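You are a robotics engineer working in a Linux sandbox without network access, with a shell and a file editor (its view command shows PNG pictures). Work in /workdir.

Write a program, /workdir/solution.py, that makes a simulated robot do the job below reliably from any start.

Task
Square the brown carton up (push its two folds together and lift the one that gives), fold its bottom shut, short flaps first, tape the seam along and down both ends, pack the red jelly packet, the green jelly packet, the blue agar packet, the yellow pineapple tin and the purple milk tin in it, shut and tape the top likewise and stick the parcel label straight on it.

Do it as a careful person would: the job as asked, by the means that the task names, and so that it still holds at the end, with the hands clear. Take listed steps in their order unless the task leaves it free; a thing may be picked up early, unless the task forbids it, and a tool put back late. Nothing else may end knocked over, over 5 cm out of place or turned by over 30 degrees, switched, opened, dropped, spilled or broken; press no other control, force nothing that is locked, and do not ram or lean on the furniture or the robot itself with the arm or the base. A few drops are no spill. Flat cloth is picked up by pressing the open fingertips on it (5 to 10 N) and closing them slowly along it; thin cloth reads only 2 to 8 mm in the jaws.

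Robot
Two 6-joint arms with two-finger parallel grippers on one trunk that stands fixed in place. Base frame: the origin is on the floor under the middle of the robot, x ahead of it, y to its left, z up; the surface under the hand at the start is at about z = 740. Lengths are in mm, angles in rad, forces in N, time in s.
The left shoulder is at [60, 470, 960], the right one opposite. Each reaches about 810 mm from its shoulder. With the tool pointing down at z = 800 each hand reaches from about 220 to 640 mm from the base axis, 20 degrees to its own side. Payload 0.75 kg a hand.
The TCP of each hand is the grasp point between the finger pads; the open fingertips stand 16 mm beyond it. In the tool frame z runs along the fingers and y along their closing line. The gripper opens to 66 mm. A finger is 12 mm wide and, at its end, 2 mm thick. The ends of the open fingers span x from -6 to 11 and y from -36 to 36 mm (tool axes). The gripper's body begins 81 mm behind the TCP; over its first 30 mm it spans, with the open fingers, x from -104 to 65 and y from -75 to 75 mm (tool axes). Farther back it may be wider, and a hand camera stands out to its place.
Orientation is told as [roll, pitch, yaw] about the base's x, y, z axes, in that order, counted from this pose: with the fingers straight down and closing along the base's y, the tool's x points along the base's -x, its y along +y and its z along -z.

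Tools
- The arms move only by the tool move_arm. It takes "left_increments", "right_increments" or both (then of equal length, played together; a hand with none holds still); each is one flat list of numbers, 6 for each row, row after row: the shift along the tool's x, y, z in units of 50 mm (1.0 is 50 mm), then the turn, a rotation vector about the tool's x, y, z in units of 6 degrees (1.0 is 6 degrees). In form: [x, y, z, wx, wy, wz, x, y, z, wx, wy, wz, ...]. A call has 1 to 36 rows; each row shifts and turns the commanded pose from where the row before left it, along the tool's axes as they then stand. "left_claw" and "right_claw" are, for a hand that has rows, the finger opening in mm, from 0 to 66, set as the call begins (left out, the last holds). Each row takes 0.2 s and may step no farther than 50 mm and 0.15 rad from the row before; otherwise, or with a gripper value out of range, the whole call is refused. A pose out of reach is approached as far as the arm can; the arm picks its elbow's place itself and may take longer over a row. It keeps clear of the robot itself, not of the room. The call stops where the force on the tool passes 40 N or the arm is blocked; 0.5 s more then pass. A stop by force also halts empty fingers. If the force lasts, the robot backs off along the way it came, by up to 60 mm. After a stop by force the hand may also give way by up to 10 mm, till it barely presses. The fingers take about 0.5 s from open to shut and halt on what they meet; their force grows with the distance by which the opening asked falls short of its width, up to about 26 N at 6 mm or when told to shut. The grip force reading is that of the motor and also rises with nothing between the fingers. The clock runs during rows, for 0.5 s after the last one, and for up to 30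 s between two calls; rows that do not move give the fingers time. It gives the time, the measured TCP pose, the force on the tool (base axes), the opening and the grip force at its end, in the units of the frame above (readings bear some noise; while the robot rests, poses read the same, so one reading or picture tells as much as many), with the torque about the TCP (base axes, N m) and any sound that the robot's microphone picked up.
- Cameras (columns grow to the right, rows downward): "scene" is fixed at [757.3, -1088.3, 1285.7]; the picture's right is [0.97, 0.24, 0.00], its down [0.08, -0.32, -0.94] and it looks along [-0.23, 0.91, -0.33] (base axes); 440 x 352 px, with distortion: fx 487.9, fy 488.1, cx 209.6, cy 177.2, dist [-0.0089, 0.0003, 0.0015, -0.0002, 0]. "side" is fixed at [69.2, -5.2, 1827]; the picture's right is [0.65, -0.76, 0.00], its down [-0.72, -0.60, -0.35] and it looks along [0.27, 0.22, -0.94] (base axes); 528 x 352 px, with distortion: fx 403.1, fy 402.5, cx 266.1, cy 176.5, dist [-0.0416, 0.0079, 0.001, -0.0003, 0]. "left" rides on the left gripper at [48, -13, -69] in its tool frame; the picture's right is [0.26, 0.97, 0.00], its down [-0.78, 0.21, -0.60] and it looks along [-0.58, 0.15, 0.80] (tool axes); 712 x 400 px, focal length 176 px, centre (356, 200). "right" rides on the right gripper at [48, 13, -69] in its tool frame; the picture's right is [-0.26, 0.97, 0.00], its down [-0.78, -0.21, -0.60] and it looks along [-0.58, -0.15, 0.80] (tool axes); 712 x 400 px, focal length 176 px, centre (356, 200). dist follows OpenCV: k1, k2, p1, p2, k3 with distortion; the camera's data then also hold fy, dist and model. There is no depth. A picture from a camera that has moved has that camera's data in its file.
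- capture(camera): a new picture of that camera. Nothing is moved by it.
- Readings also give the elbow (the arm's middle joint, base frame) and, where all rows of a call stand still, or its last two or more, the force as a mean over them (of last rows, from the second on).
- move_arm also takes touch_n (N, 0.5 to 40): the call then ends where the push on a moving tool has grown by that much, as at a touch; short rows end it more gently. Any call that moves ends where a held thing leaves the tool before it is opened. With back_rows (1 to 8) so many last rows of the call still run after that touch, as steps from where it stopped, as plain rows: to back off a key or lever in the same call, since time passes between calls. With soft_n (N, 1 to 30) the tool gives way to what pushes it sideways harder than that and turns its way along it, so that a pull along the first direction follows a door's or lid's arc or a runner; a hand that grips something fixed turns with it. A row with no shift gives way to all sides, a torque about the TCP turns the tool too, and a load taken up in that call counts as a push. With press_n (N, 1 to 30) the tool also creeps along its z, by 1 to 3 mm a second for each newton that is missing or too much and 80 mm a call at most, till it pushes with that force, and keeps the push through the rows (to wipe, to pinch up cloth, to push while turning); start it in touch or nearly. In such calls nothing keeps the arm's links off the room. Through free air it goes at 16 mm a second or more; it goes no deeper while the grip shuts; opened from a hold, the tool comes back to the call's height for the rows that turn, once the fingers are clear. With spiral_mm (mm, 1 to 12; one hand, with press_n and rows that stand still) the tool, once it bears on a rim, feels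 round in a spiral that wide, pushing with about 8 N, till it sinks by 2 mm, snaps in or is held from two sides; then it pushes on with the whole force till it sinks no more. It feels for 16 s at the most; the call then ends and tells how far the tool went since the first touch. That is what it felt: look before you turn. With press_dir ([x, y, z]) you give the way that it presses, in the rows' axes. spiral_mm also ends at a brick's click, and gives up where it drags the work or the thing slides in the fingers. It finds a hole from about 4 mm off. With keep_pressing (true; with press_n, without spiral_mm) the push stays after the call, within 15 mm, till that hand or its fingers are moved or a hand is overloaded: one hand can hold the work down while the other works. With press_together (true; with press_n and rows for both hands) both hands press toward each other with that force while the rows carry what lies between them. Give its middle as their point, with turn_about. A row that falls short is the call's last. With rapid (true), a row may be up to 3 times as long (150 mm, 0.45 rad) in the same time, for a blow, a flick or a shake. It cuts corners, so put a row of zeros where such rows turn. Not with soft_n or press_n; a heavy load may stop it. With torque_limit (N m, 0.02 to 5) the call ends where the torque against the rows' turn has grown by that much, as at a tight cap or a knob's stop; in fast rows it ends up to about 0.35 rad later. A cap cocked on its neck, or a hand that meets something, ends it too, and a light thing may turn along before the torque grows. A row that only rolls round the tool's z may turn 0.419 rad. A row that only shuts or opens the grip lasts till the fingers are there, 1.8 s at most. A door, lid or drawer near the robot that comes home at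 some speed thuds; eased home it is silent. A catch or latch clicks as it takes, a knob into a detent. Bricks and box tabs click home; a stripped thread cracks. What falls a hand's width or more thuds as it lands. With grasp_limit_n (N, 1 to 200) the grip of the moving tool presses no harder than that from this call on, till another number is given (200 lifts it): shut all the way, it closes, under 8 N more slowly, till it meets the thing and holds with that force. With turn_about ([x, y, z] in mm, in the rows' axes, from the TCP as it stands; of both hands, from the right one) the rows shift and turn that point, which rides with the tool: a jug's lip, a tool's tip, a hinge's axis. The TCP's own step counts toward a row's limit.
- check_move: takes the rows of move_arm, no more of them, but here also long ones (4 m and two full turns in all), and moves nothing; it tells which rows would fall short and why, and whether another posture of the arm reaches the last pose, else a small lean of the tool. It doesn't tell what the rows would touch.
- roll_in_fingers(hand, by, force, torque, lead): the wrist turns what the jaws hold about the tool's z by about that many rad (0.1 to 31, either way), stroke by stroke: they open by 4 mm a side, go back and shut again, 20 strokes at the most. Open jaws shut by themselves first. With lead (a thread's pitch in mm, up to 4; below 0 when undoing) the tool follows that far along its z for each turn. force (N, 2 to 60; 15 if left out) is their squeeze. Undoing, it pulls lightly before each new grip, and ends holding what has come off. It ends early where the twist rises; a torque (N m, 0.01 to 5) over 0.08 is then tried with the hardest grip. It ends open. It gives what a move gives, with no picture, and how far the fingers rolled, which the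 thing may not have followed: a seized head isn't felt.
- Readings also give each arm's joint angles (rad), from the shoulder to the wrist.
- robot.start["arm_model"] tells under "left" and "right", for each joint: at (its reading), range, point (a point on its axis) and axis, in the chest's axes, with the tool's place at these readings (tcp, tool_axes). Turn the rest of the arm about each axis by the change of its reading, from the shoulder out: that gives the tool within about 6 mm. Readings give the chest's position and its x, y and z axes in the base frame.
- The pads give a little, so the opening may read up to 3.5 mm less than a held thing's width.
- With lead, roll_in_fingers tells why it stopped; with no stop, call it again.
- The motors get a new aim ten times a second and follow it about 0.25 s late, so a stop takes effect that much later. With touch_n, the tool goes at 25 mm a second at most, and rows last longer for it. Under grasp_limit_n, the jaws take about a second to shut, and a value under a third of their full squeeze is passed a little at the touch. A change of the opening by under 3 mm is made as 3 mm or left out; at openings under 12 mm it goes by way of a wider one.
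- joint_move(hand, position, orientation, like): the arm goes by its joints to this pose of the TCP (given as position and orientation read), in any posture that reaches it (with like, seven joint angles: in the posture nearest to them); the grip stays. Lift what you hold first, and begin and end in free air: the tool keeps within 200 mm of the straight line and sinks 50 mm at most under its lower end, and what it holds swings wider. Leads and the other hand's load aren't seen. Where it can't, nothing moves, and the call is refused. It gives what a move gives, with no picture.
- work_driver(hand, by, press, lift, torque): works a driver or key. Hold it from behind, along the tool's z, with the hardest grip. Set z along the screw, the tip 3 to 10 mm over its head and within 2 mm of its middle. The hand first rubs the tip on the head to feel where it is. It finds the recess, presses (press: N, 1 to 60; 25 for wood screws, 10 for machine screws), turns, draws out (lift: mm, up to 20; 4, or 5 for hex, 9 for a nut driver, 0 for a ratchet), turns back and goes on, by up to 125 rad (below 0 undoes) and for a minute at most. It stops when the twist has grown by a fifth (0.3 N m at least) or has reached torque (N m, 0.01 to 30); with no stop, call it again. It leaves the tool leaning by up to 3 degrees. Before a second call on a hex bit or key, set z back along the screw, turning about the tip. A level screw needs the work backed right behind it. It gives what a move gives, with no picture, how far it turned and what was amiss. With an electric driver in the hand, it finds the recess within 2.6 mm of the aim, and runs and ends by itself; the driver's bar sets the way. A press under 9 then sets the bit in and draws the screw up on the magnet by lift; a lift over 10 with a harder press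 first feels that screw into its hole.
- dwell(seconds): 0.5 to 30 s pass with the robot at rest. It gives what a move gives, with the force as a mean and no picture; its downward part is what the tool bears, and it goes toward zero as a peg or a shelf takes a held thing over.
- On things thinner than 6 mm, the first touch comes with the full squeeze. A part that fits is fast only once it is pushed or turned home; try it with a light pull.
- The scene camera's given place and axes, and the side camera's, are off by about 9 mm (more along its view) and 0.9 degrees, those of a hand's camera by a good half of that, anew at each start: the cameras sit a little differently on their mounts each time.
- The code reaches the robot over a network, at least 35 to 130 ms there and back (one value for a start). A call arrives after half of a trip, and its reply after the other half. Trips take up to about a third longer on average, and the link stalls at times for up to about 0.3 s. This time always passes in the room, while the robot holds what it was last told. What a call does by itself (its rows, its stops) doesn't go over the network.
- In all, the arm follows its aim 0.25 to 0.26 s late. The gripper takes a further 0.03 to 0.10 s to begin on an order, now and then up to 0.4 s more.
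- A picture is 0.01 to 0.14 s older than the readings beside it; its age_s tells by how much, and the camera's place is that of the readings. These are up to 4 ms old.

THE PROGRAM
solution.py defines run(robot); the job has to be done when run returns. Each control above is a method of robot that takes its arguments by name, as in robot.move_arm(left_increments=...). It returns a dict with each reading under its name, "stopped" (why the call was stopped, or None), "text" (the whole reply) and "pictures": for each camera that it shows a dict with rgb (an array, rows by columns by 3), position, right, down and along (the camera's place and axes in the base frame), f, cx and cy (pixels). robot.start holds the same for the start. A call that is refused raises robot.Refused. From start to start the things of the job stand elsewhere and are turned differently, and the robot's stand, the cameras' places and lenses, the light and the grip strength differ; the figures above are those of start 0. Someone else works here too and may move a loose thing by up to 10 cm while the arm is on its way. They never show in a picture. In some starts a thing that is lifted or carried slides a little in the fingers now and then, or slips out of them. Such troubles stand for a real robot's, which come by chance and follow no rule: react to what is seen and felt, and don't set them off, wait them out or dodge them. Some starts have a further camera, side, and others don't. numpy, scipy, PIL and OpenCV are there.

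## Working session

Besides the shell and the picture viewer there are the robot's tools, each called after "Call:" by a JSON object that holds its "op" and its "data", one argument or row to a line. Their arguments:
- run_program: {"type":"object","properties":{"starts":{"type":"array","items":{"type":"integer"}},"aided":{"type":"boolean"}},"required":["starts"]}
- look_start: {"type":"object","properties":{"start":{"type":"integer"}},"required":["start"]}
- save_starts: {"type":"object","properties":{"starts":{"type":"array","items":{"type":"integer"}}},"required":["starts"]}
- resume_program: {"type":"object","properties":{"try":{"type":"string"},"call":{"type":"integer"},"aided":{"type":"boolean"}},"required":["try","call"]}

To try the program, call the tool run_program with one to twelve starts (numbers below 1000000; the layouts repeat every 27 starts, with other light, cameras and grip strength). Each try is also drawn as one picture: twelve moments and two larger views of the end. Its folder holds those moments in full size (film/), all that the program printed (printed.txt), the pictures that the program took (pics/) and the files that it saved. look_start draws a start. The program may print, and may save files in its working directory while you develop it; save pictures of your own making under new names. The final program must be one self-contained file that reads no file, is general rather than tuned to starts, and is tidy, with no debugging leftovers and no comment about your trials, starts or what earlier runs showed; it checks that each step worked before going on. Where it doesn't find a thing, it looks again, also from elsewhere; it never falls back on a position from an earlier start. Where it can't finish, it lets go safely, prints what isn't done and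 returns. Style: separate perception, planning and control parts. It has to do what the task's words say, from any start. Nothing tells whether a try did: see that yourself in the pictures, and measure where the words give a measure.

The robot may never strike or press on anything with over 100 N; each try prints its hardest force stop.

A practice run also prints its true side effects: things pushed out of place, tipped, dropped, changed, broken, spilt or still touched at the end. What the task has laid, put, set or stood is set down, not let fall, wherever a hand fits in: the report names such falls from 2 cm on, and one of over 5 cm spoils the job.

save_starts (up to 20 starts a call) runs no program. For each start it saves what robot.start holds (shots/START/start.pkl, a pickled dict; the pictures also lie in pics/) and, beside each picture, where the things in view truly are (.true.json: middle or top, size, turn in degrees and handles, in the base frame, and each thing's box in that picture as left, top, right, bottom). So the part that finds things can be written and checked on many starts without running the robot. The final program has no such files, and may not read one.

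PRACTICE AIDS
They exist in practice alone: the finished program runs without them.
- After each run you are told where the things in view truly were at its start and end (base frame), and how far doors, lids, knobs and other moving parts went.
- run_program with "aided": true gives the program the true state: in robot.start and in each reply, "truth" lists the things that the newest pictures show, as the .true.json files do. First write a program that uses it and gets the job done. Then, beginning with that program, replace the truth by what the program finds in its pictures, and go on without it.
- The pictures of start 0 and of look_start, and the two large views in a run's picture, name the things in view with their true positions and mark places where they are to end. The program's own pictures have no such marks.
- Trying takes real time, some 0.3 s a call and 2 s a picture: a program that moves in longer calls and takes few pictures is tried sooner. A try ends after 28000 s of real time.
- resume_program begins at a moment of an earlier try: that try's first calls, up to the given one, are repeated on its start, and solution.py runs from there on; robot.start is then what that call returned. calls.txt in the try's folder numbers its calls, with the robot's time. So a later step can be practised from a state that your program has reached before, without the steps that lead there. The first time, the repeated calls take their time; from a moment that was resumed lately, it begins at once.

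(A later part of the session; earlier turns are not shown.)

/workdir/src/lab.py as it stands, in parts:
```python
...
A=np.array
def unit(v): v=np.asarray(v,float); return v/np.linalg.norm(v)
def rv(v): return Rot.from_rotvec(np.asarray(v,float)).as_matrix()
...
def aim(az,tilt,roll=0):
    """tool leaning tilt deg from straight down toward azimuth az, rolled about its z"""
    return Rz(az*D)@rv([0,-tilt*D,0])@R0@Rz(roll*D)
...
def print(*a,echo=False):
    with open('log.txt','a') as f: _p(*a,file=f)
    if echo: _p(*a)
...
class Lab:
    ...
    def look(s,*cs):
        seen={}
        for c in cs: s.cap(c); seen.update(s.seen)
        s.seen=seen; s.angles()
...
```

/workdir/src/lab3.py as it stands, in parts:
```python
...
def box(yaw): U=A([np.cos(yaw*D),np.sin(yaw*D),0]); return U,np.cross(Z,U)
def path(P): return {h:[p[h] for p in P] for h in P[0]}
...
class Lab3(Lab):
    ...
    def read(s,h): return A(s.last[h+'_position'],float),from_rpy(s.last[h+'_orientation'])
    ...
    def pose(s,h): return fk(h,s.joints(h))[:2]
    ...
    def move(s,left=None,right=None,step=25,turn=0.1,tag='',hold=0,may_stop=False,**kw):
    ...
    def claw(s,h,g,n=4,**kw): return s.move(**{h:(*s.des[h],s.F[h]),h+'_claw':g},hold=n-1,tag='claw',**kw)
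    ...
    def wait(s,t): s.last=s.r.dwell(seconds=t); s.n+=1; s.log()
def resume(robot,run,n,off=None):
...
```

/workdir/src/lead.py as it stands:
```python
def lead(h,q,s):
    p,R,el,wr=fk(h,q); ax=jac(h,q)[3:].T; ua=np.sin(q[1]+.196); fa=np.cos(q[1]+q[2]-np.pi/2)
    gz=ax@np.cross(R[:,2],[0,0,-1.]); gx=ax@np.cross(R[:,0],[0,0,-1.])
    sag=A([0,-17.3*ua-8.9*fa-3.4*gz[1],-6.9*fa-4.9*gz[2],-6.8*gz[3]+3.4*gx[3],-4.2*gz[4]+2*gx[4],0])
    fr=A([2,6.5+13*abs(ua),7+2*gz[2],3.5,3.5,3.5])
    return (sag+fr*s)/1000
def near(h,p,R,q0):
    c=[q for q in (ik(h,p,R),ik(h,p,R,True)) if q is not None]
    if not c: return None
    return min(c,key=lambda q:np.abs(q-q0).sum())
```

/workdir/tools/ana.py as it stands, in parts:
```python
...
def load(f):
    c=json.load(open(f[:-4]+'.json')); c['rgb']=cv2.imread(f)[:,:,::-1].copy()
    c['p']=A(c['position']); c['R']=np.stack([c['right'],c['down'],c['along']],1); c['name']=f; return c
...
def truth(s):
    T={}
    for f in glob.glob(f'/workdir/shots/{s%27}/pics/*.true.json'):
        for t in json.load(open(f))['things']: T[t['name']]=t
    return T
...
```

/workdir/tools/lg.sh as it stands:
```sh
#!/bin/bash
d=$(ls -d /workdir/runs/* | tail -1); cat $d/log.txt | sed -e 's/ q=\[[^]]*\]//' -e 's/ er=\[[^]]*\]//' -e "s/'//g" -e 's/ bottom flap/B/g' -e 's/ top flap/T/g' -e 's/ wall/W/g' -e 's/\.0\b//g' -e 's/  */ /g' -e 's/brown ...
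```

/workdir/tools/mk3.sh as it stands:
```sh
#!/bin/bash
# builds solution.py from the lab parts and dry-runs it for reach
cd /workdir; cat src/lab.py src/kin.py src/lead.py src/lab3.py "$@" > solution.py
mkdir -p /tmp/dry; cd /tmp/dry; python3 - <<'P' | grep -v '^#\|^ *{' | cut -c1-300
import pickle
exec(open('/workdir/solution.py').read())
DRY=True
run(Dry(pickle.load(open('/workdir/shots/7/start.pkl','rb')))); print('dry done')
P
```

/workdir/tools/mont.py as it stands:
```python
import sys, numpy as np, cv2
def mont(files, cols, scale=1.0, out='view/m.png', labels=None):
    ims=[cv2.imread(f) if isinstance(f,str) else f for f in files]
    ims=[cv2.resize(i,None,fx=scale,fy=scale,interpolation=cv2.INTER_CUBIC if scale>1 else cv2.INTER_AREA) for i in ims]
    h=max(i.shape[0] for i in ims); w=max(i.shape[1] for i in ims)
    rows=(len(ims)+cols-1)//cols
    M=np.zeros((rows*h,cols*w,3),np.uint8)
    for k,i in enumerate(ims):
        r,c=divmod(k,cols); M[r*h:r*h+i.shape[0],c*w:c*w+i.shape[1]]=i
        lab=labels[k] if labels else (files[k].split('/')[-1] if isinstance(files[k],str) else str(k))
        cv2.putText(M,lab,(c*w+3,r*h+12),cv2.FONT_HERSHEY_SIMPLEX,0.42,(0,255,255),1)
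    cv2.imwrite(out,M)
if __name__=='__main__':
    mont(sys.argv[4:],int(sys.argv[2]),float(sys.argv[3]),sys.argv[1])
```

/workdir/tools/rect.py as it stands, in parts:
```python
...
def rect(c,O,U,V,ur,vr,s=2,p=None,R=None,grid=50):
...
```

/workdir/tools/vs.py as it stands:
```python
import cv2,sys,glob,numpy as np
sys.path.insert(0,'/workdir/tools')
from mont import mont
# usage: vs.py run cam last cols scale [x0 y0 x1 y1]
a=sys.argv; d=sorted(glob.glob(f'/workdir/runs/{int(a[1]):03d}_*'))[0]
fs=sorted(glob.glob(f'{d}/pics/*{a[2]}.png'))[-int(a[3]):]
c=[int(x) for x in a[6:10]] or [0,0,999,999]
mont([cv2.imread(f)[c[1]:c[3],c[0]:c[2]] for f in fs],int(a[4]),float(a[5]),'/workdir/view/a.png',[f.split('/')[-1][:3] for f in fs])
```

```bash
cd /workdir; tools/lg.sh; python3 tools/vs.py 32 scene 12 4 0.9 60 0 380 260
```

```text
#81 l p=[303 -86 975] e=[-0.5 0.2 0.2] F=[-5 9 0] g=5/0 
#81 r p=[498 -49 978] e=[-2.4 0.2 2.2] F=[-10 -6 -2] g=3/0 
 {leftB: 105, rightB: 105, rightW: 89.7} [(C, [326, -82, 861], -79, 90)]
#83 0 l p=[313 -86 977] e=[-7.1 -3. 1.9] F=[-9 8 0] g=5/0 
#83 0 r p=[486 -57 980] e=[ 1.9 -3.7 3.8] F=[15 7 1] g=2/0 
 {backB: 7.4, frontB: 6.9, leftB: 104.9, rightB: 104.9, rightW: 90.1} [(C, [325, -82, 861], -82, 90)]
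#85 12 l p=[325 -76 975] e=[-5.7 -2. -0.1] F=[ 2 -12 2] g=4/0 
#85 12 r p=[474 -64 979] e=[ 0.4 -3.1 3.1] F=[14 6 1] g=2/0 
 {backB: 12.7, frontB: 14.7, leftB: 104.9, rightB: 104.9, rightW: 92.5} [(C, [322, -71, 861], -92, 90)]
#87 30 l p=[335 -76 973] e=[-12.8 -7.4 2.2] F=[-11 9 2] g=4/0 
#87 30 r p=[461 -73 976] e=[ 4.9 -5.8 4.4] F=[15 6 2] g=2/0 
 {backB: 21.8, frontB: 21.8, leftB: 104.9, rightB: 104.9, rightW: 90.7} [(C, [322, -69, 861], -95, 90)]
#89 50 l p=[350 -74 964] e=[-13.5 -9.9 4.4] F=[-9 4 5] g=4/0 
#89 50 r p=[444 -77 966] e=[ 4.5 -5.5 5.7] F=[13 5 4] g=2/0 
 {backB: 42.4, frontB: 42.7, leftB: 104.9, rightB: 104.9, rightW: 87.3} [(C, [322, -67, 861], -94, 90)]
#91 70 l p=[361 -64 945] e=[-13.5 -9.3 1. ] F=[-3 -3 7] g=4/0 
#91 70 r p=[429 -81 950] e=[-0.4 0.6 5.9] F=[11 7 4] g=2/0 
 {backB: 64.4, frontB: 68.6, frontT: 1, leftB: 104.9, rightB: 104.9, rightW: 87.3} [(C, [321, -67, 861], -94, 90)]
#93 88 l p=[366 -55 926] e=[-12.8 -8.7 -0.1] F=[ 0 -4 11] g=5/0 
#93 88 r p=[422 -85 934] e=[-3. 3.3 7.5] F=[8 6 4] g=2/0 
 {backB: 81.8, frontB: 90.7, frontT: 1, leftB: 104.9, rightB: 104.9, rightW: 87.3} [(C, [321, -67, 861], -94, 90)]
#96 l p=[ 359 -6 1009] e=[-0.3 -1.9 -2.1] F=[ 7 -9 -2] g=5/0 
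#96 r p=[ 460 -220 1033] e=[-2.1 -0.4 1.3] F=[ 2 0 -5] g=3/0 
 {backB: 47.7, frontB: 53.3, leftB: 104.9, rightB: 104.9, rightW: 87.3} [(C, [322, -63, 861], -95, 90)]
[399. -71. 0.] -95
#98 l p=[404 -20 996] e=[ 0.1 0.1 -0.7] F=[-8 8 -2] g=60/0 
#99 l p=[401 -17 947] e=[ -2.1 2.9 -14.8] F=[ 2 -1 8] g=60/1 
 {backB: 69.8, frontB: 66.4, leftB: 104.9, rightB: 104.9, rightW: 87.3} [(C, [322, -63, 861], -96, 90)]
#101 l p=[403 -18 932] e=[-0.1 2.3 -9.5] F=[ 2 0 11] g=59/0 
 {backB: 85.8, frontB: 83.8, leftB: 104.9, rightB: 104.9, rightW: 87.3} [(C, [323, -63, 861], -96, 90)]
#103 l p=[407 -18 926] e=[3.5 1.9 3. ] F=[ 1 2 19] g=59/0 
 {backB: 90.7, frontB: 90.7, leftB: 104.9, rightB: 104.9, rightW: 87.4} [(C, [327, -64, 861], -96, 90)]
```

View /workdir/view/a.png

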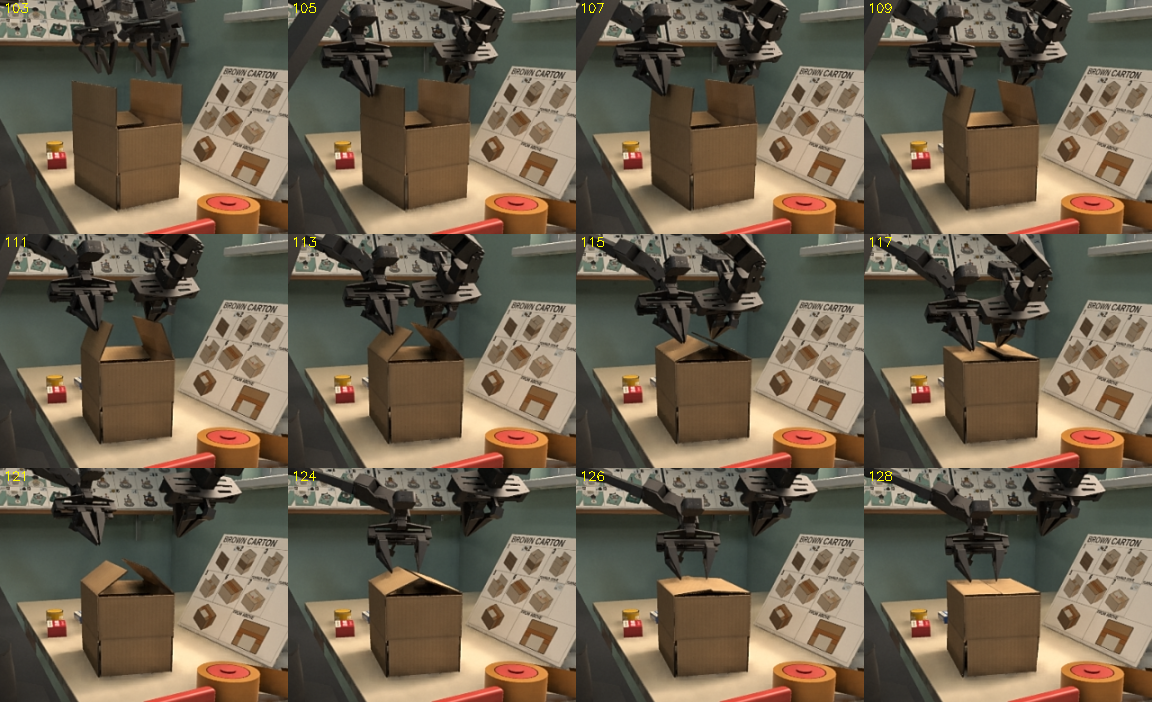

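```bash
cd /workdir; cat exp/g2.py; echo ------; cat exp/g3.py; ls runs; python3 - <<'E'
import json,glob
for f in glob.glob('shots/7/pics/*scene.true.json')+glob.glob('shots/7/*scene.true.json'):
    for t in json.load(open(f)):
        if 'gun' in t['name'] or 'label' in t['name']: print(t)
E
```

```text
Z=A([0,0,1.]); X=A([1.,0,0]); Y=A([0,1.,0])
def gun(L):
    g=L.truth['red tape gun']; p,R=L.pose('right'); c=A(g['centre']); h=A(g['handles'][0])
    print('   gun',c,g['yaw'],g['tilt'],g['foot_top_z'],'in tool: c',R.T@(c-p),'h',R.T@(h-p),[n for n in L.seen if 'tape' in n and 'gun' not in n])
def run(robot):
    L=Lab2(robot)
    G=A([460,-165,740.]); a=A([np.cos(10*D),np.sin(10*D),0]); b=A([-a[1],a[0],0])
    L.jm('left',(350,420,1000),aim(0,0))
    L.jm('right',G-90*a-17*b+150*Z,aim(10,0))
    R=aim(10,0); p=G-90*a-17*b+28*Z
    L.move(right=[(p+40*Z,R),(p,R)],step=15,right_claw=50)
    L.claw('right',0,n=6)
    L.move(right=[(p+a*(1-np.cos(t*D))*231*.6+Z*231*np.sin(t*D),R) for t in (15,30,45,60,75)],step=15)
    L.cap('scene'); gun(L)
    L.move(right=((480,-200,1040),R),hold=4)
    L.cap('scene'); gun(L)
    L.move(right=((450,-420,1040),aim(0,0)),hold=4)
    L.cap('scene'); gun(L)
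    L.move(right=((450,-420,1040),aim(0,-20)),hold=4)
    L.cap('scene'); gun(L)
    L.move(right=((450,-420,1040),aim(0,0)),hold=4)
    L.cap('scene'); gun(L)
    L.move(right=((450,-420,1040),aim(-90,25,90)),hold=4)
    L.cap('scene'); gun(L)
    L.move(right=((450,-420,1040),aim(90,45,-90)),hold=4)
    L.cap('scene'); gun(L)
    L.move(right=((450,-420,1040),aim(0,0)),hold=4)
    L.cap('scene'); gun(L); L.cap('right')
------
Z=A([0,0,1.]); X=A([1.,0,0]); Y=A([0,1.,0])
def gun(L):
    g=L.truth['red tape gun']; p,R=L.pose('right'); c=A(g['centre']); h=A(g['handles'][0])
    print('   gun',c,'in tool: c',R.T@(c-p),'h',R.T@(h-p),[t for n,t in L.seen.items() if 'tape' in n and 'gun' not in n],L.truth['brown carton back wall']['centre'])
def run(robot):
    L=resume(robot,12,12)
    ro=A([-82.6,-33,230])
    def at(y,z,lean):
        R=Rx(lean*D)@aim(0,-18); return (A([420,y,765+z])-R@ro,R)
    L.move(right=at(-280,70,20))
    L.move(right=at(70,50,30))
    L.jm('left',(480,200,900),aim(-100,30)); L.move(left=[((480,180,790),aim(-100,30)),((480,180,762),aim(-100,30))],step=12)
    def lk(): L.cap('left'); L.cap('side'); gun(L)
    L.move(right=at(70,15,30),hold=3)
    L.move(right=at(70,-10,30),step=5,hold=3); lk()
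    L.move(right=at(40,-10,30),step=5,hold=3); lk()
    L.move(right=at(-30,-10,30),step=8,hold=3); lk()
    L.move(right=at(-70,20,25),step=8,hold=3); lk()
    L.move(right=at(-130,40,25),step=8,hold=3); lk()
    L.move(right=at(-200,40,10),step=8,hold=3); lk()
003_start0
004_start0
005_start7
006_start1
006_start7
007_start7
008_start7
009_start7
010_start7
011_start0
012_start0
013_start0
014_start0
015_start7
016_start7
017_start7
018_start7
019_start7
020_start7
021_start7
022_start7
023_start7
024_start7
025_start7
026_start7
027_start7
028_start7
029_start7
030_start7
031_start7
032_start7Traceback (most recent call last):
  File "<stdin>", line 4, in <module>
TypeError: string indices must be integers, not 'str'
```

```bash
cd /workdir; ls shots/7 shots/7/pics; python3 - <<'E'
import sys; sys.path.insert(0,'tools')
from ana import *
t=truth(7)
for k in t:
    if 'gun' in k or 'label' in k: print(t[k])
E
ls view; ls runs/012_start0/pics runs/014_start0/pics
```

```text
shots/7:
pics
start.pkl

shots/7/pics:
000_left.json
000_left.png
000_left.true.json
000_right.json
000_right.png
000_right.true.json
000_scene.json
000_scene.png
000_scene.true.json
000_side.json
000_side.png
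000_side.true.json
{'name': 'parcel label', 'centre': [583.0, 287.0, 815.0], 'size': [76.0, 114.0, 0.0], 'yaw': -105.0, 'tilt': 0, 'foot_top_z': [814.0, 816.0], 'box': [322, 194, 368, 235]}
a.png
b.png
runs/012_start0/pics:
000_left.json
000_left.png
000_right.json
000_right.png
000_scene.json
000_scene.png
000_side.json
000_side.png
008_scene.json
008_scene.png
010_scene.json
010_scene.png
012_scene.json
012_scene.png
014_scene.json
014_scene.png
016_scene.json
016_scene.png
019_scene.json
019_scene.png
021_scene.json
021_scene.png
023_scene.json
023_scene.png
024_right.json
024_right.png

runs/014_start0/pics:
017_scene.json
017_scene.png
026_left.json
026_left.png
027_side.json
027_side.png
029_left.json
029_left.png
030_side.json
030_side.png
033_left.json
033_left.png
034_side.json
034_side.png
036_left.json
036_left.png
037_side.json
037_side.png
040_left.json
040_left.png
041_side.json
041_side.png
043_left.json
043_left.png
044_side.json
044_side.png
```

View /workdir/runs/014_start0/film.png

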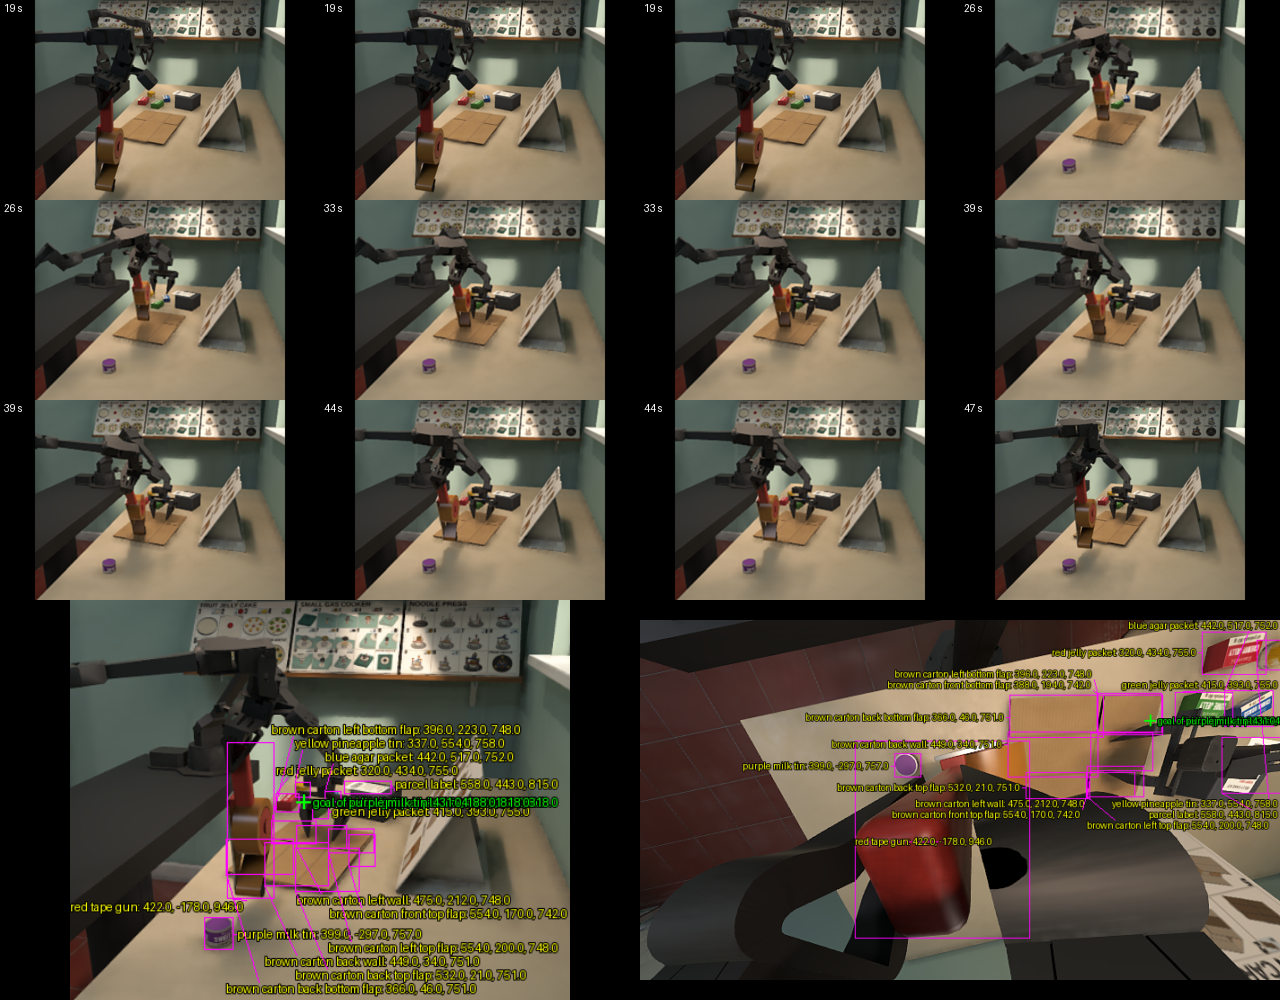

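```bash
cd /workdir; ls runs/003_start0/pics runs/004_start0/pics runs/011_start0/pics | grep png | tr '\n' ' '; cat exp/g1.py | head -30; cat tools/rect.py | head -30
```

```text
000_left.png 000_right.png 000_scene.png 000_side.png 002_right.png 004_left.png 006_left.png 009_left.png 011_left.png 013_left.png 015_left.png 018_right.png 020_right.png 022_right.png 025_right.png 000_left.png 000_right.png 000_scene.png 000_side.png 026_right.png 029_right.png 031_right.png 035_right.png 037_right.png 040_right.png 043_right.png 049_left.png 051_left.png 053_left.png 055_left.png 059_left.png 061_left.png 000_left.png 000_right.png 000_scene.png 000_side.png 006_right.png 008_right.png 011_right.png 012_scene.png 015_right.png 020_right.png 023_right.png 026_right.png 028_right.png 029_scene.png 032_right.png 037_right.png 040_right.png 043_right.png 045_right.png 046_scene.png 049_right.png 054_right.png def run(robot):
    L=Lab2(robot)
    G=A([460,-165,740.]); a=A([np.cos(10*D),np.sin(10*D),0]); b=A([-a[1],a[0],0]); Z=A([0,0,1.])
    L.jm('left',(350,420,1000),aim(0,0))
    L.jm('right',G-80*a-17*b+150*Z,aim(10,0))
    for al,aa,z in ((0,-55,20),(25,-70,19),(45,-85,20)):
        R=aim(10,al); p=G+aa*a-17*b+z*Z
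        L.move(right=[(p+90*Z,R)],right_claw=50)
        L.move(right=[(p+20*Z,R),(p,R)],step=12,tag=f'al{al}')
        L.look('right')
        L.claw('right',0,n=6)
        L.look('right')
        L.move(right=(p+80*Z,R),step=10,hold=5,tag='lift')
        L.look('right','scene')
        L.wait(5); L.look('right')
        L.move(right=(p,R),step=10,tag='down')
        L.claw('right',50)
        L.move(right=(p+90*Z,R),step=20)
        L.look('right')
        g=L.truth['red tape gun']; print(g)
exec(open('/workdir/tools/ana.py').read())
def rect(c,O,U,V,ur,vr,s=2,p=None,R=None,grid=50):
    u=np.arange(ur[0],ur[1],1/s); v=np.arange(vr[1],vr[0],-1/s)
    X=A(O,float)+u[None,:,None]*A(U,float)+v[:,None,None]*A(V,float)
    px=proj(c,X,p,R).astype(np.float32)
    im=cv2.remap(c['rgb'][:,:,::-1].copy(),px[...,0],px[...,1],cv2.INTER_CUBIC)
    if grid:
        for a in np.arange(np.ceil(ur[0]/grid)*grid,ur[1],grid):
            for b in np.arange(np.ceil(vr[0]/grid)*grid,vr[1],grid):
                q=(int((a-ur[0])*s),int((vr[1]-b)*s)); cv2.drawMarker(im,q,(255,255,0),0,6)
                if a==0 or b==0: cv2.putText(im,f'{a+b:.0f}',q,0,.4,(255,255,0))
    return im
```

```bash
cd /workdir; python3 tools/vs.py 14 left 6 3 0.9 150 0 600 330
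```

```text
(no output)
```

View /workdir/view/a.png

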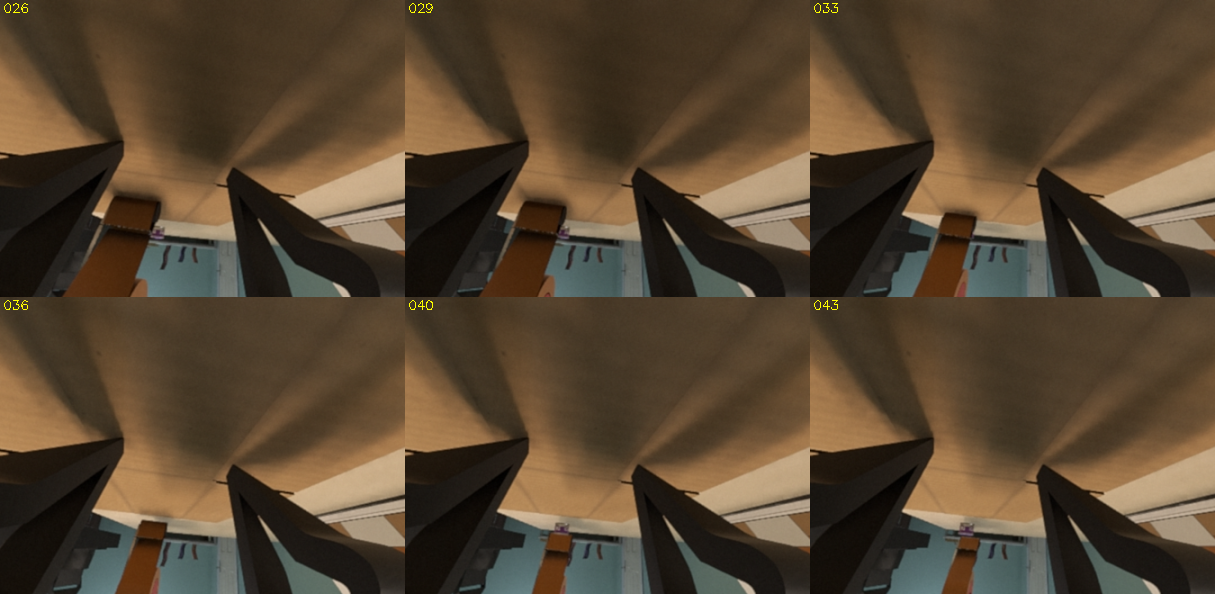

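```bash
cd /workdir; cat tools/ana.py; python3 - <<'E'
exec(open('/workdir/tools/rect.py').read())
from mont import mont
import glob
ims=[]
a=A([np.cos(10*D),np.sin(10*D),0]); b=A([-a[1],a[0],0])
for n in (26,29,31,35):
    c=load(f'runs/004_start0/pics/{n:03d}_right.png'); print(c['position'])
    ims.append(rect(c,[460,-165,785],a,b,(-170,190),(-90,100),1.7))
mont(ims,2,1,'view/a.png')
E
```

```text
import sys,glob,cv2
exec(open('/workdir/src/lab.py').read()); exec(open('/workdir/src/kin.py').read())
from scipy.ndimage import map_coordinates, gaussian_filter
from scipy.optimize import least_squares
sys.path.insert(0,'/workdir/tools')
from mont import mont
def rundir(r,s=None): return sorted(glob.glob(f'/workdir/runs/{r:03d}_start{"*" if s is None else s}'))[0]
def states(d):
    f=open(d+'/state.pkl','rb'); out=[]
    while True:
        try: out.append(pickle.load(f))
        except EOFError: return out
def load(f):
    c=json.load(open(f[:-4]+'.json')); c['rgb']=cv2.imread(f)[:,:,::-1].copy()
    c['p']=A(c['position']); c['R']=np.stack([c['right'],c['down'],c['along']],1); c['name']=f; return c
def proj(c,X,p=None,R=None):
    p=c['p'] if p is None else p; R=c['R'] if R is None else R
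    Y=(np.asarray(X,float)-p)@R; z=np.maximum(Y[...,2],1e-3); x=Y[...,0]/z; y=Y[...,1]/z
    if 'dist' in c:
        k1,k2,p1,p2,k3=c['dist']; r=np.minimum(x*x+y*y,2); s=1+k1*r+k2*r*r
        x,y=x*s+2*p1*x*y+p2*(r+2*x*x),y*s+p1*(r+2*y*y)+2*p2*x*y
    return np.stack([c['cx']-.5+c['f']*x,c['cy']-.5+c.get('fy',c['f'])*y],-1)
def truth(s):
    T={}
    for f in glob.glob(f'/workdir/shots/{s%27}/pics/*.true.json'):
        for t in json.load(open(f))['things']: T[t['name']]=t
    return T
def carton_frame(T):
    # least squares over the parts' known offsets
    K={'brown carton':(0,0),'brown carton inside':(0,-39.5),'brown carton back wall':(150.7,0),'brown carton right wall':(180.5,0),'brown carton left wall':(-30,0),'brown carton back bottom flap':(150.7,-83.7),'brown carton back top flap':(150.7,83.7),'brown carton front bottom flap':(0,-83.7),'brown carton front top flap':(0,83.7),'brown carton left bottom flap':(-30,-80),'brown carton right bottom flap':(180.5,-80),'brown carton left top flap':(-30,80)}
    a=A([K[n] for n in K if n in T]); b=A([T[n].get('centre',T[n].get('top'))[:2] for n in K if n in T])
    a0=a-a.mean(0); b0=b-b.mean(0); th=np.arctan2((a0[:,0]*b0[:,1]-a0[:,1]*b0[:,0]).sum(),(a0*b0).sum())
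    R=Rz(th); return np.r_[b.mean(0)-R[:2,:2]@a.mean(0),740],R
[510.1, -283.2, 872.4]
[551.5, -190.2, 896.0]
[550.7, -190.7, 887.9]
[546.1, -144.4, 870.6]
```

View /workdir/view/a.png

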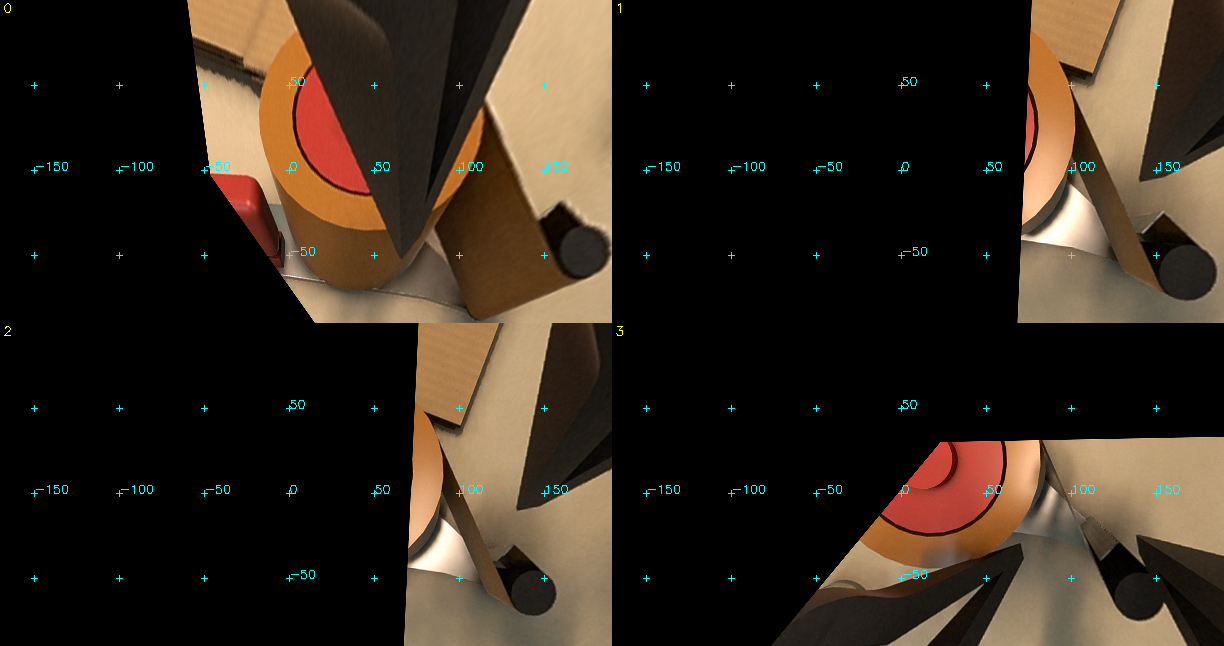

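```bash
cd /workdir; cat > exp/f9.py <<'E'
DRY=False
def job(robot):
    L=resume(robot,24,66)
    def hands(C,yaw,a,t0=60,back=0,half=107):
        U,V=box(yaw); R=aim(yaw+90,t0-a); G=C+rv(-a*D*U)@(-102*V)
        return {h:(G-s*half*U-back*R[:,2],R) for h,s in (('left',1),('right',-1))}
    C1=A([396,0,861.]); C2=A([402,-10,861.]); yaw=-50
    L.move(**path([hands(C1+Z*8,-85,90,110),hands(C2+Z*8,-68,90,118),hands(C2+Z*8,yaw,90,118),hands(C2-Z*2,yaw,90,118)]),step=10)
    L.move(**hands(C2,yaw,90,118),left_claw=30,right_claw=30,hold=4)
    L.move(**hands(C2+Z*40,yaw,90,118))
    def where():
        L.look('scene')
        if DRY: return A([415,0,0.]),-50,*box(-50)
        t=L.truth['brown carton']; U,V=box(t['yaw']); C=A([*t['centre'][:2],0])+76.5*V; print(C,t['yaw']); return C,t['yaw'],U,V
    C,yaw,U,V=where()
    def ft(u,z,v=22,tilt=18):
        R=aim(yaw+90,tilt)
        return {h:(C-s*u*U+v*V+z*Z-R@A([0,0,16]),R) for h,s in (('left',1),('right',-1))}
    L.move(**path([ft(156,995,10,25),ft(156,950)]),left_claw=66,right_claw=66)
    L.move(**path([ft(135,945),ft(108,935),ft(100,915),ft(101,878)]),step=10)
    L.move(**ft(103,878),left_claw=0,right_claw=0,grasp_limit_n=12,hold=10)
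    L.move(**ft(103,878),left_claw=50,right_claw=50,hold=3)
    L.move(**path([ft(99,930),ft(120,1000,10,25)]),step=15)
    C,yaw,U,V=where()
    def tip(u,v,z,az,tilt,F=(0,0)): R=aim(az,tilt); return (C+u*U+v*V+z*Z-R@A([0,0,16]),R,F[0]*V+F[1]*Z)
    lt=lambda u,v,z,F=(0,0):tip(u,v,z,-90,45,F)
    rt=lambda u,v,z,F=(0,0):tip(u,v,z,90,45,F)
    L.move(left=[lt(-80,50,1020),lt(-20,100,1005),lt(0,100,964)],right=[rt(80,-50,1020),rt(20,-100,1005),rt(0,-100,964)],left_claw=4,right_claw=4); L.look('scene')
    for ph in (0,12,30,50,70,90):
        r=58; t=7; v=76.5-r*np.sin(ph*D)+t*np.cos(ph*D); z=906+r*np.cos(ph*D)+t*np.sin(ph*D)
        f=np.interp(ph,[0,12,88],[1,3.5,6]); c,s=f*np.cos(ph*D),-f*np.sin(ph*D)
        L.move(left=lt(0,v,z,(-c,s)),right=rt(0,-v,z,(c,s)),step=6,tag=str(ph))
        if ph in(12,50,90): L.look('scene')
    L.wait(5)
    L.move(left=[lt(0,30,950),lt(-20,30,1000)],right=[rt(0,-30,950),rt(60,-120,1020)],step=10)
    C,yaw,U,V=where()
    L.move(left=[lt(40,0,985)],left_claw=62)
    L.move(left=[lt(40,0,950,(0,-3)),lt(40,0,912,(0,-15))],step=6); L.look('scene','left')
E
tools/mk3.sh exp/f9.py
```

```text
dry done
```

Call:
{"op": "resume_program", "data": {
  "try": "024_start7",
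  "call": 66,
  "aided": true
}}

```text
start 7: the program ran to its end; ended at 124 s after 28 calls; force stops 0; side effects: pc carton back bottom is still touched; pc carton front bottom is still touched; picture: runs/033_start7/film.png
truly, at the start (base frame, mm): brown carton middle [440.0, -13.0, 742.0], turned -96.0 degrees; red jelly packet middle [299.0, 198.0, 755.0], turned -99.0 degrees; brown carton inside top [401.0, -9.0, 818.0], turned -96.0 degrees; green jelly packet middle [414.0, 221.0, 755.0], turned -92.0 degrees; blue agar packet middle [407.0, 323.0, 752.0], turned -88.0 degrees; yellow pineapple tin middle [320.0, 332.0, 758.0], turned -97.0 degrees; purple milk tin middle [369.0, -496.0, 757.0], turned -90.0 degrees; parcel label middle [583.0, 287.0, 815.0], turned -105.0 degrees; brown carton back bottom flap middle [341.0, -153.0, 751.0], turned to 0.0 degrees (shut 90.0, open 0.0); brown carton front bottom flap middle [357.0, -4.0, 742.0], turned to 0.0 degrees (shut 90.0, open 0.0); brown carton left bottom flap middle [364.0, 26.0, 748.0], turned to 0.0 degrees (shut 90.0, open 0.0); brown carton back wall middle [425.0, -162.0, 751.0], turned to 178.0 degrees (shut 90.0, open 0.0); brown carton right bottom flap middle [342.0, -183.0, 744.0], turned to -0.0 degrees (shut 90.0, open 0.0); brown carton left wall middle [444.0, 17.0, 748.0], turned to 2.0 degrees (shut 90.0, open 0.0); brown carton right wall middle [421.0, -192.0, 744.0], turned to 2.0 degrees (shut 90.0, open 0.0); brown carton back top flap middle [508.0, -171.0, 751.0], turned to 0.0 degrees (shut 90.0, open 0.0)
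truly, at the end (base frame, mm): brown carton middle [362.0, -38.0, 861.0], turned -52.0 degrees; red jelly packet middle [299.0, 198.0, 755.0], turned -99.0 degrees; brown carton inside top [422.0, 9.0, 901.0], turned -52.0 degrees; green jelly packet middle [414.0, 221.0, 755.0], turned -92.0 degrees; blue agar packet middle [407.0, 323.0, 752.0], turned -88.0 degrees; yellow pineapple tin middle [320.0, 332.0, 758.0], turned -97.0 degrees; purple milk tin middle [369.0, -496.0, 757.0], turned -90.0 degrees; parcel label middle [583.0, 287.0, 815.0], turned -105.0 degrees; brown carton right bottom flap middle [466.0, -46.0, 903.0], turned to 90.0 degrees (shut 90.0, open 0.0); brown carton front bottom flap middle [392.0, -15.0, 907.0], turned to 90.3 degrees (shut 90.0, open 0.0); brown carton back bottom flap middle [454.0, 31.0, 907.0], turned to 90.3 degrees (shut 90.0, open 0.0); brown carton right wall middle [489.0, -76.0, 861.0], turned to 89.1 degrees (shut 90.0, open 0.0); brown carton left bottom flap middle [381.0, 62.0, 903.0], turned to 90.1 degrees (shut 90.0, open 0.0); brown carton back wall middle [484.0, 54.0, 861.0], turned to 90.9 degrees (shut 90.0, open 0.0); brown carton left wall middle [358.0, 92.0, 861.0], turned to 89.1 degrees (shut 90.0, open 0.0); brown carton right top flap middle [489.0, -76.0, 781.0], turned to -0.0 degrees (shut 90.0, open 0.0)
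truly, parts that move: brown carton back bottom flap turns from 90 (shut) to 0 (open) degrees: 0 at the start, 0 to 90.3 on the way, 90.3 at the end; brown carton front bottom flap turns from 90 (shut) to 0 (open) degrees: 0 at the start, 0 to 90.3 on the way, 90.3 at the end; brown carton left bottom flap turns from 90 (shut) to 0 (open) degrees: 0 at the start, 0 to 153 on the way, 90.1 at the end; brown carton back wall turns from 90 (shut) to 0 (open) degrees: 178 at the start, 88.5 to 178 on the way, 90.9 at the end; brown carton right bottom flap turns from 90 (shut) to 0 (open) degrees: -0 at the start, -0 to 153.4 on the way, 90 at the end; brown carton left wall turns from 90 (shut) to 0 (open) degrees: 2 at the start, 2 to 91.5 on the way, 89.1 at the end; brown carton right wall turns from 90 (shut) to 0 (open) degrees: 2 at the start, 2 to 91.5 on the way, 89.1 at the end; brown carton back top flap turns from 90 (shut) to 0 (open) degrees: 0 at the start, 0 to 1.6 on the way, 1.6 at the end
```

```bash
cd /workdir; tools/lg.sh; python3 tools/vs.py 33 scene 8 4 0.9 60 0 380 260
```

```text
#67 l p=[336 74 965] e=[2.8 2.3 4.3] F=[1 0 9] g=3/12 
#67 r p=[471 -93 967] e=[ 0.4 -0.8 5.9] F=[0 0 5] g=3/11 
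#68 l p=[333 73 962] e=[-0.6 1.1 -1.2] F=[-5 10 -2] g=30/0 
#68 r p=[469 -93 964] e=[-1.5 -0.8 1.4] F=[-2 -3 -1] g=30/0 
#69 l p=[ 332 72 1002] e=[-0.7 0.5 -1.4] F=[ 1 0 -4] g=30/0 
#69 r p=[ 470 -93 1007] e=[-0.9 -1.2 4. ] F=[ 1 2 -5] g=30/0 
 {rightW: 89.9} [(C, [364, -42, 861], -51, 90)]
[423.5 6.1 0. ] -51
#71 l p=[339 138 968] e=[0.4 0.2 2.8] F=[ 2 -3 4] g=66/0 
#71 r p=[ 534 -106 968] e=[-0.7 -1.5 2.7] F=[-9 -8 -2] g=66/0 
#72 l p=[373 94 897] e=[ 0.3 -1.8 3.7] F=[ 2 -2 7] g=66/0 
#72 r p=[504 -63 903] e=[ 4.2 -1.8 9.4] F=[1 1 7] g=66/0 
#73 l p=[373 97 895] e=[ 1.2 -0.2 1.3] F=[ 5 -8 1] g=17/5 
#73 r p=[500 -61 897] e=[-2. 2.5 3.8] F=[0 0 5] g=16/6 
#74 l p=[373 96 895] e=[ 0.9 -0.6 1.5] F=[0 2 0] g=50/0 
#74 r p=[500 -62 898] e=[-1.2 1.6 4.6] F=[-5 -4 0] g=50/0 
#75 l p=[ 351 102 1013] e=[ 0.2 0.3 -2. ] F=[ 1 -2 -3] g=50/0 
#75 r p=[ 499 -85 1017] e=[-2.3 0.4 3. ] F=[10 10 2] g=50/0 
 {leftB: 86.5, rightB: 84.3, rightW: 88.9} [(C, [361, -39, 861], -52, 90)]
[421.3 8.1 0. ] -52
#77 l p=[500 81 974] e=[ 0.1 -0.5 -1.2] F=[-10 6 -1] g=4/0 
#77 r p=[340 -66 975] e=[-2.2 -1. -0.4] F=[2 0 3] g=3/0 
 {backT: 1, leftB: 86.5, rightB: 84.3, rightW: 88.9} [(C, [361, -39, 861], -52, 90)]
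#79 0 l p=[486 68 974] e=[-1.5 -2.5 -1.2] F=[12 -8 0] g=4/0 
#79 0 r p=[354 -54 976] e=[-1.9 0.7 1.1] F=[-6 -5 -1] g=3/0 
#80 12 l p=[480 65 974] e=[ 2.4 1.8 -1.6] F=[14 -5 -2] g=3/0 
#80 12 r p=[362 -47 976] e=[-3. 0.4 0.3] F=[-8 -6 0] g=2/0 
 {backB: 7.7, backT: 1, frontB: 9.1, leftB: 86.4, rightB: 84.4, rightW: 88} [(C, [359, -39, 861], -51, 90)]
#82 30 l p=[474 62 973] e=[11. 9.8 2. ] F=[15 -3 3] g=3/0 
#82 30 r p=[376 -36 971] e=[-3.4 0.4 -0.1] F=[-9 -9 1] g=2/0 
#83 50 l p=[460 52 966] e=[10.3 9.6 5.6] F=[12 0 6] g=3/0 
#83 50 r p=[390 -26 959] e=[-2.6 -0.6 -0.7] F=[-9 -8 2] g=2/0 
 {backB: 34.4, frontB: 47.4, leftB: 87.3, rightB: 86.1, rightW: 89.3} [(C, [360, -39, 861], -52, 90)]
#85 70 l p=[446 40 943] e=[ 5.7 5.2 -1.2] F=[4 1 8] g=3/0 
#85 70 r p=[398 -19 941] e=[-3.6 -0.4 -3. ] F=[-8 -7 6] g=2/0 
#86 90 l p=[435 29 926] e=[-0.8 -2. 1.5] F=[ 3 -2 12] g=4/0 
#86 90 r p=[404 -14 925] e=[-2.2 0.8 1. ] F=[-6 -4 8] g=3/1 
 {backB: 90.3, frontB: 90.3, frontT: -2.1, leftB: 90, rightB: 90, rightW: 89.1} [(C, [363, -37, 861], -52, 90)]
#89 l p=[ 432 53 1008] e=[-1.1 -0.6 -3.1] F=[ 6 -5 -3] g=4/0 
#89 r p=[ 360 -125 1032] e=[-3.8 -0.1 0.4] F=[ 7 5 -1] g=3/0 
 {backB: 52.1, backT: 1.6, frontB: 52, leftB: 87.8, rightB: 87.8, rightW: 89.1} [(C, [361, -39, 861], -52, 90)]
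[421.3 8.1 0. ] -52
#91 l p=[443 -14 996] e=[-2.6 -1.6 -0.6] F=[-8 8 -3] g=62/0 
#92 l p=[440 -17 927] e=[-6.4 -4.7 3.9] F=[ 1 0 24] g=63/2 
 {backB: 90.3, frontB: 90.3, leftB: 90.1, rightB: 90, rightW: 89.1} [(C, [362, -38, 861], -52, 90)]
```

View /workdir/view/a.png

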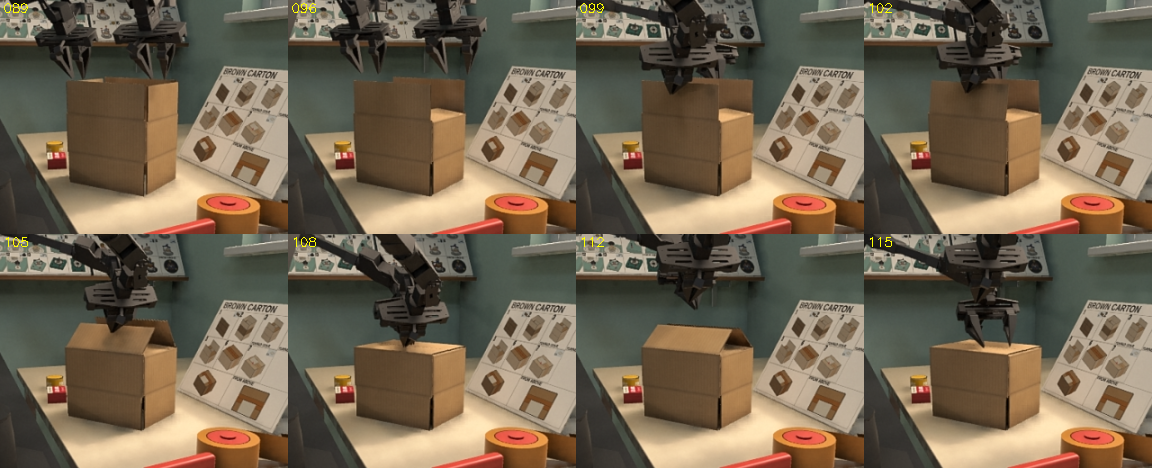

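```bash
cd /workdir; cat > exp/gun.py <<'E'
def gunpose(L,cam='scene'):
    """roller middle and gun axes in the right tool's frame"""
    L.look(cam)
    if DRY: return A([231,-33,0.]),0.
    g=L.truth['red tape gun']; p,R=L.pose('right'); c=R.T@(A(g['centre'])-p); h=R.T@(A(g['handles'][0])-p)
    a=unit((c-h)*[1,0,1]); ro=c+141*a+A([0,-50,0]); beta=np.arctan2(a[0],a[2])/D
    print('   gun: c',c,'h',h,'beta %.1f'%beta,'roller',ro,[(n,t) for n,t in L.seen.items() if 'tape' in n and 'gun' not in n])
    return ro,beta
E
cat > exp/g4.py <<'E'
DRY=False
def job(robot):
    L=resume(robot,33,94)
    C=A([422,9,0.]); yaw=-52; U,V=box(yaw)
    G=A([460,-365,740.]); a,b=box(10)
    R=aim(10,0); p=G-90*a-17*b+28*Z
    L.move(right=[((380,-330,1000),aim(30,10)),(p+120*Z,R),(p+40*Z,R)],right_claw=50); L.move(right=(p,R),step=10)
    L.claw('right',0,n=8,grasp_limit_n=200)
    L.load['right']=2
    L.move(right=[(p+a*(1-np.cos(t*D))*231*.6+Z*231*np.sin(t*D),R) for t in (15,30,45,60,75)],step=15)
    L.load['right']=4
    L.move(right=[((440,-380,1060),aim(10,0))]); gunpose(L)
    L.move(right=[((470,-380,1120),aim(12,60)),((490,-380,1160),aim(12,110))]); gunpose(L)
    L.move(right=[((490,-380,1160),aim(12,90))]); gunpose(L)
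    L.move(right=[((420,-250,1180),aim(38,90)),(C-130*V+1180*Z,aim(38,90)),(C-130*V-170*U+1180*Z,aim(38,90)),(C-180*U+1180*Z,aim(38,90))]); gunpose(L); L.look('right')
E
tools/mk3.sh exp/gun.py exp/g4.py
```

```text
dry done
```

Call:
{"op": "resume_program", "data": {
  "try": "033_start7",
  "call": 94,
  "aided": true
}}

```text
start 7: the program ran to its end; ended at 152 s after 13 calls; force stops 0; side effects: pc carton back bottom is still touched; pc carton front bottom is still touched; pc gun is still touched; picture: runs/034_start7/film.png
truly, at the start (base frame, mm): brown carton middle [440.0, -13.0, 742.0], turned -96.0 degrees; red jelly packet middle [299.0, 198.0, 755.0], turned -99.0 degrees; brown carton inside top [401.0, -9.0, 818.0], turned -96.0 degrees; green jelly packet middle [414.0, 221.0, 755.0], turned -92.0 degrees; blue agar packet middle [407.0, 323.0, 752.0], turned -88.0 degrees; yellow pineapple tin middle [320.0, 332.0, 758.0], turned -97.0 degrees; purple milk tin middle [369.0, -496.0, 757.0], turned -90.0 degrees; parcel label middle [583.0, 287.0, 815.0], turned -105.0 degrees; brown carton back bottom flap middle [341.0, -153.0, 751.0], turned to 0.0 degrees (shut 90.0, open 0.0); brown carton front bottom flap middle [357.0, -4.0, 742.0], turned to 0.0 degrees (shut 90.0, open 0.0); brown carton left bottom flap middle [364.0, 26.0, 748.0], turned to 0.0 degrees (shut 90.0, open 0.0); brown carton back wall middle [425.0, -162.0, 751.0], turned to 178.0 degrees (shut 90.0, open 0.0); brown carton right bottom flap middle [342.0, -183.0, 744.0], turned to -0.0 degrees (shut 90.0, open 0.0); brown carton left wall middle [444.0, 17.0, 748.0], turned to 2.0 degrees (shut 90.0, open 0.0); brown carton right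 wall middle [421.0, -192.0, 744.0], turned to 2.0 degrees (shut 90.0, open 0.0); brown carton back top flap middle [508.0, -171.0, 751.0], turned to 0.0 degrees (shut 90.0, open 0.0)
truly, at the end (base frame, mm): brown carton middle [362.0, -39.0, 861.0], turned -52.0 degrees; red jelly packet middle [299.0, 198.0, 755.0], turned -99.0 degrees; brown carton inside top [423.0, 8.0, 901.0], turned -52.0 degrees; green jelly packet middle [414.0, 221.0, 755.0], turned -92.0 degrees; blue agar packet middle [407.0, 323.0, 752.0], turned -88.0 degrees; yellow pineapple tin middle [320.0, 332.0, 758.0], turned -97.0 degrees; purple milk tin middle [369.0, -496.0, 757.0], turned -90.0 degrees; parcel label middle [583.0, 287.0, 815.0], turned -105.0 degrees; brown carton right bottom flap middle [466.0, -46.0, 903.0], turned to 90.0 degrees (shut 90.0, open 0.0); brown carton front bottom flap middle [392.0, -16.0, 907.0], turned to 90.3 degrees (shut 90.0, open 0.0); brown carton back bottom flap middle [454.0, 31.0, 907.0], turned to 90.3 degrees (shut 90.0, open 0.0); brown carton right wall middle [489.0, -77.0, 861.0], turned to 89.4 degrees (shut 90.0, open 0.0); brown carton left bottom flap middle [381.0, 62.0, 903.0], turned to 90.1 degrees (shut 90.0, open 0.0); brown carton back wall middle [485.0, 54.0, 861.0], turned to 90.6 degrees (shut 90.0, open 0.0); red tape gun middle [309.0, 170.0, 1087.0], turned -132.0 degrees; brown carton left wall middle [358.0, 92.0, 861.0], turned to 89.4 degrees (shut 90.0, open 0.0)
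truly, parts that move: brown carton back bottom flap turns from 90 (shut) to 0 (open) degrees: 0 at the start, 0 to 90.3 on the way, 90.3 at the end; brown carton front bottom flap turns from 90 (shut) to 0 (open) degrees: 0 at the start, 0 to 90.3 on the way, 90.3 at the end; brown carton left bottom flap turns from 90 (shut) to 0 (open) degrees: 0 at the start, 0 to 153 on the way, 90.1 at the end; brown carton back wall turns from 90 (shut) to 0 (open) degrees: 178 at the start, 88.5 to 178 on the way, 90.6 at the end; brown carton right bottom flap turns from 90 (shut) to 0 (open) degrees: -0 at the start, -0 to 153.4 on the way, 90 at the end; brown carton left wall turns from 90 (shut) to 0 (open) degrees: 2 at the start, 2 to 91.5 on the way, 89.4 at the end; brown carton right wall turns from 90 (shut) to 0 (open) degrees: 2 at the start, 2 to 91.5 on the way, 89.4 at the end; brown carton back top flap turns from 90 (shut) to 0 (open) degrees: 0 at the start, 0 to 1.6 on the way, 1.6 at the end
```

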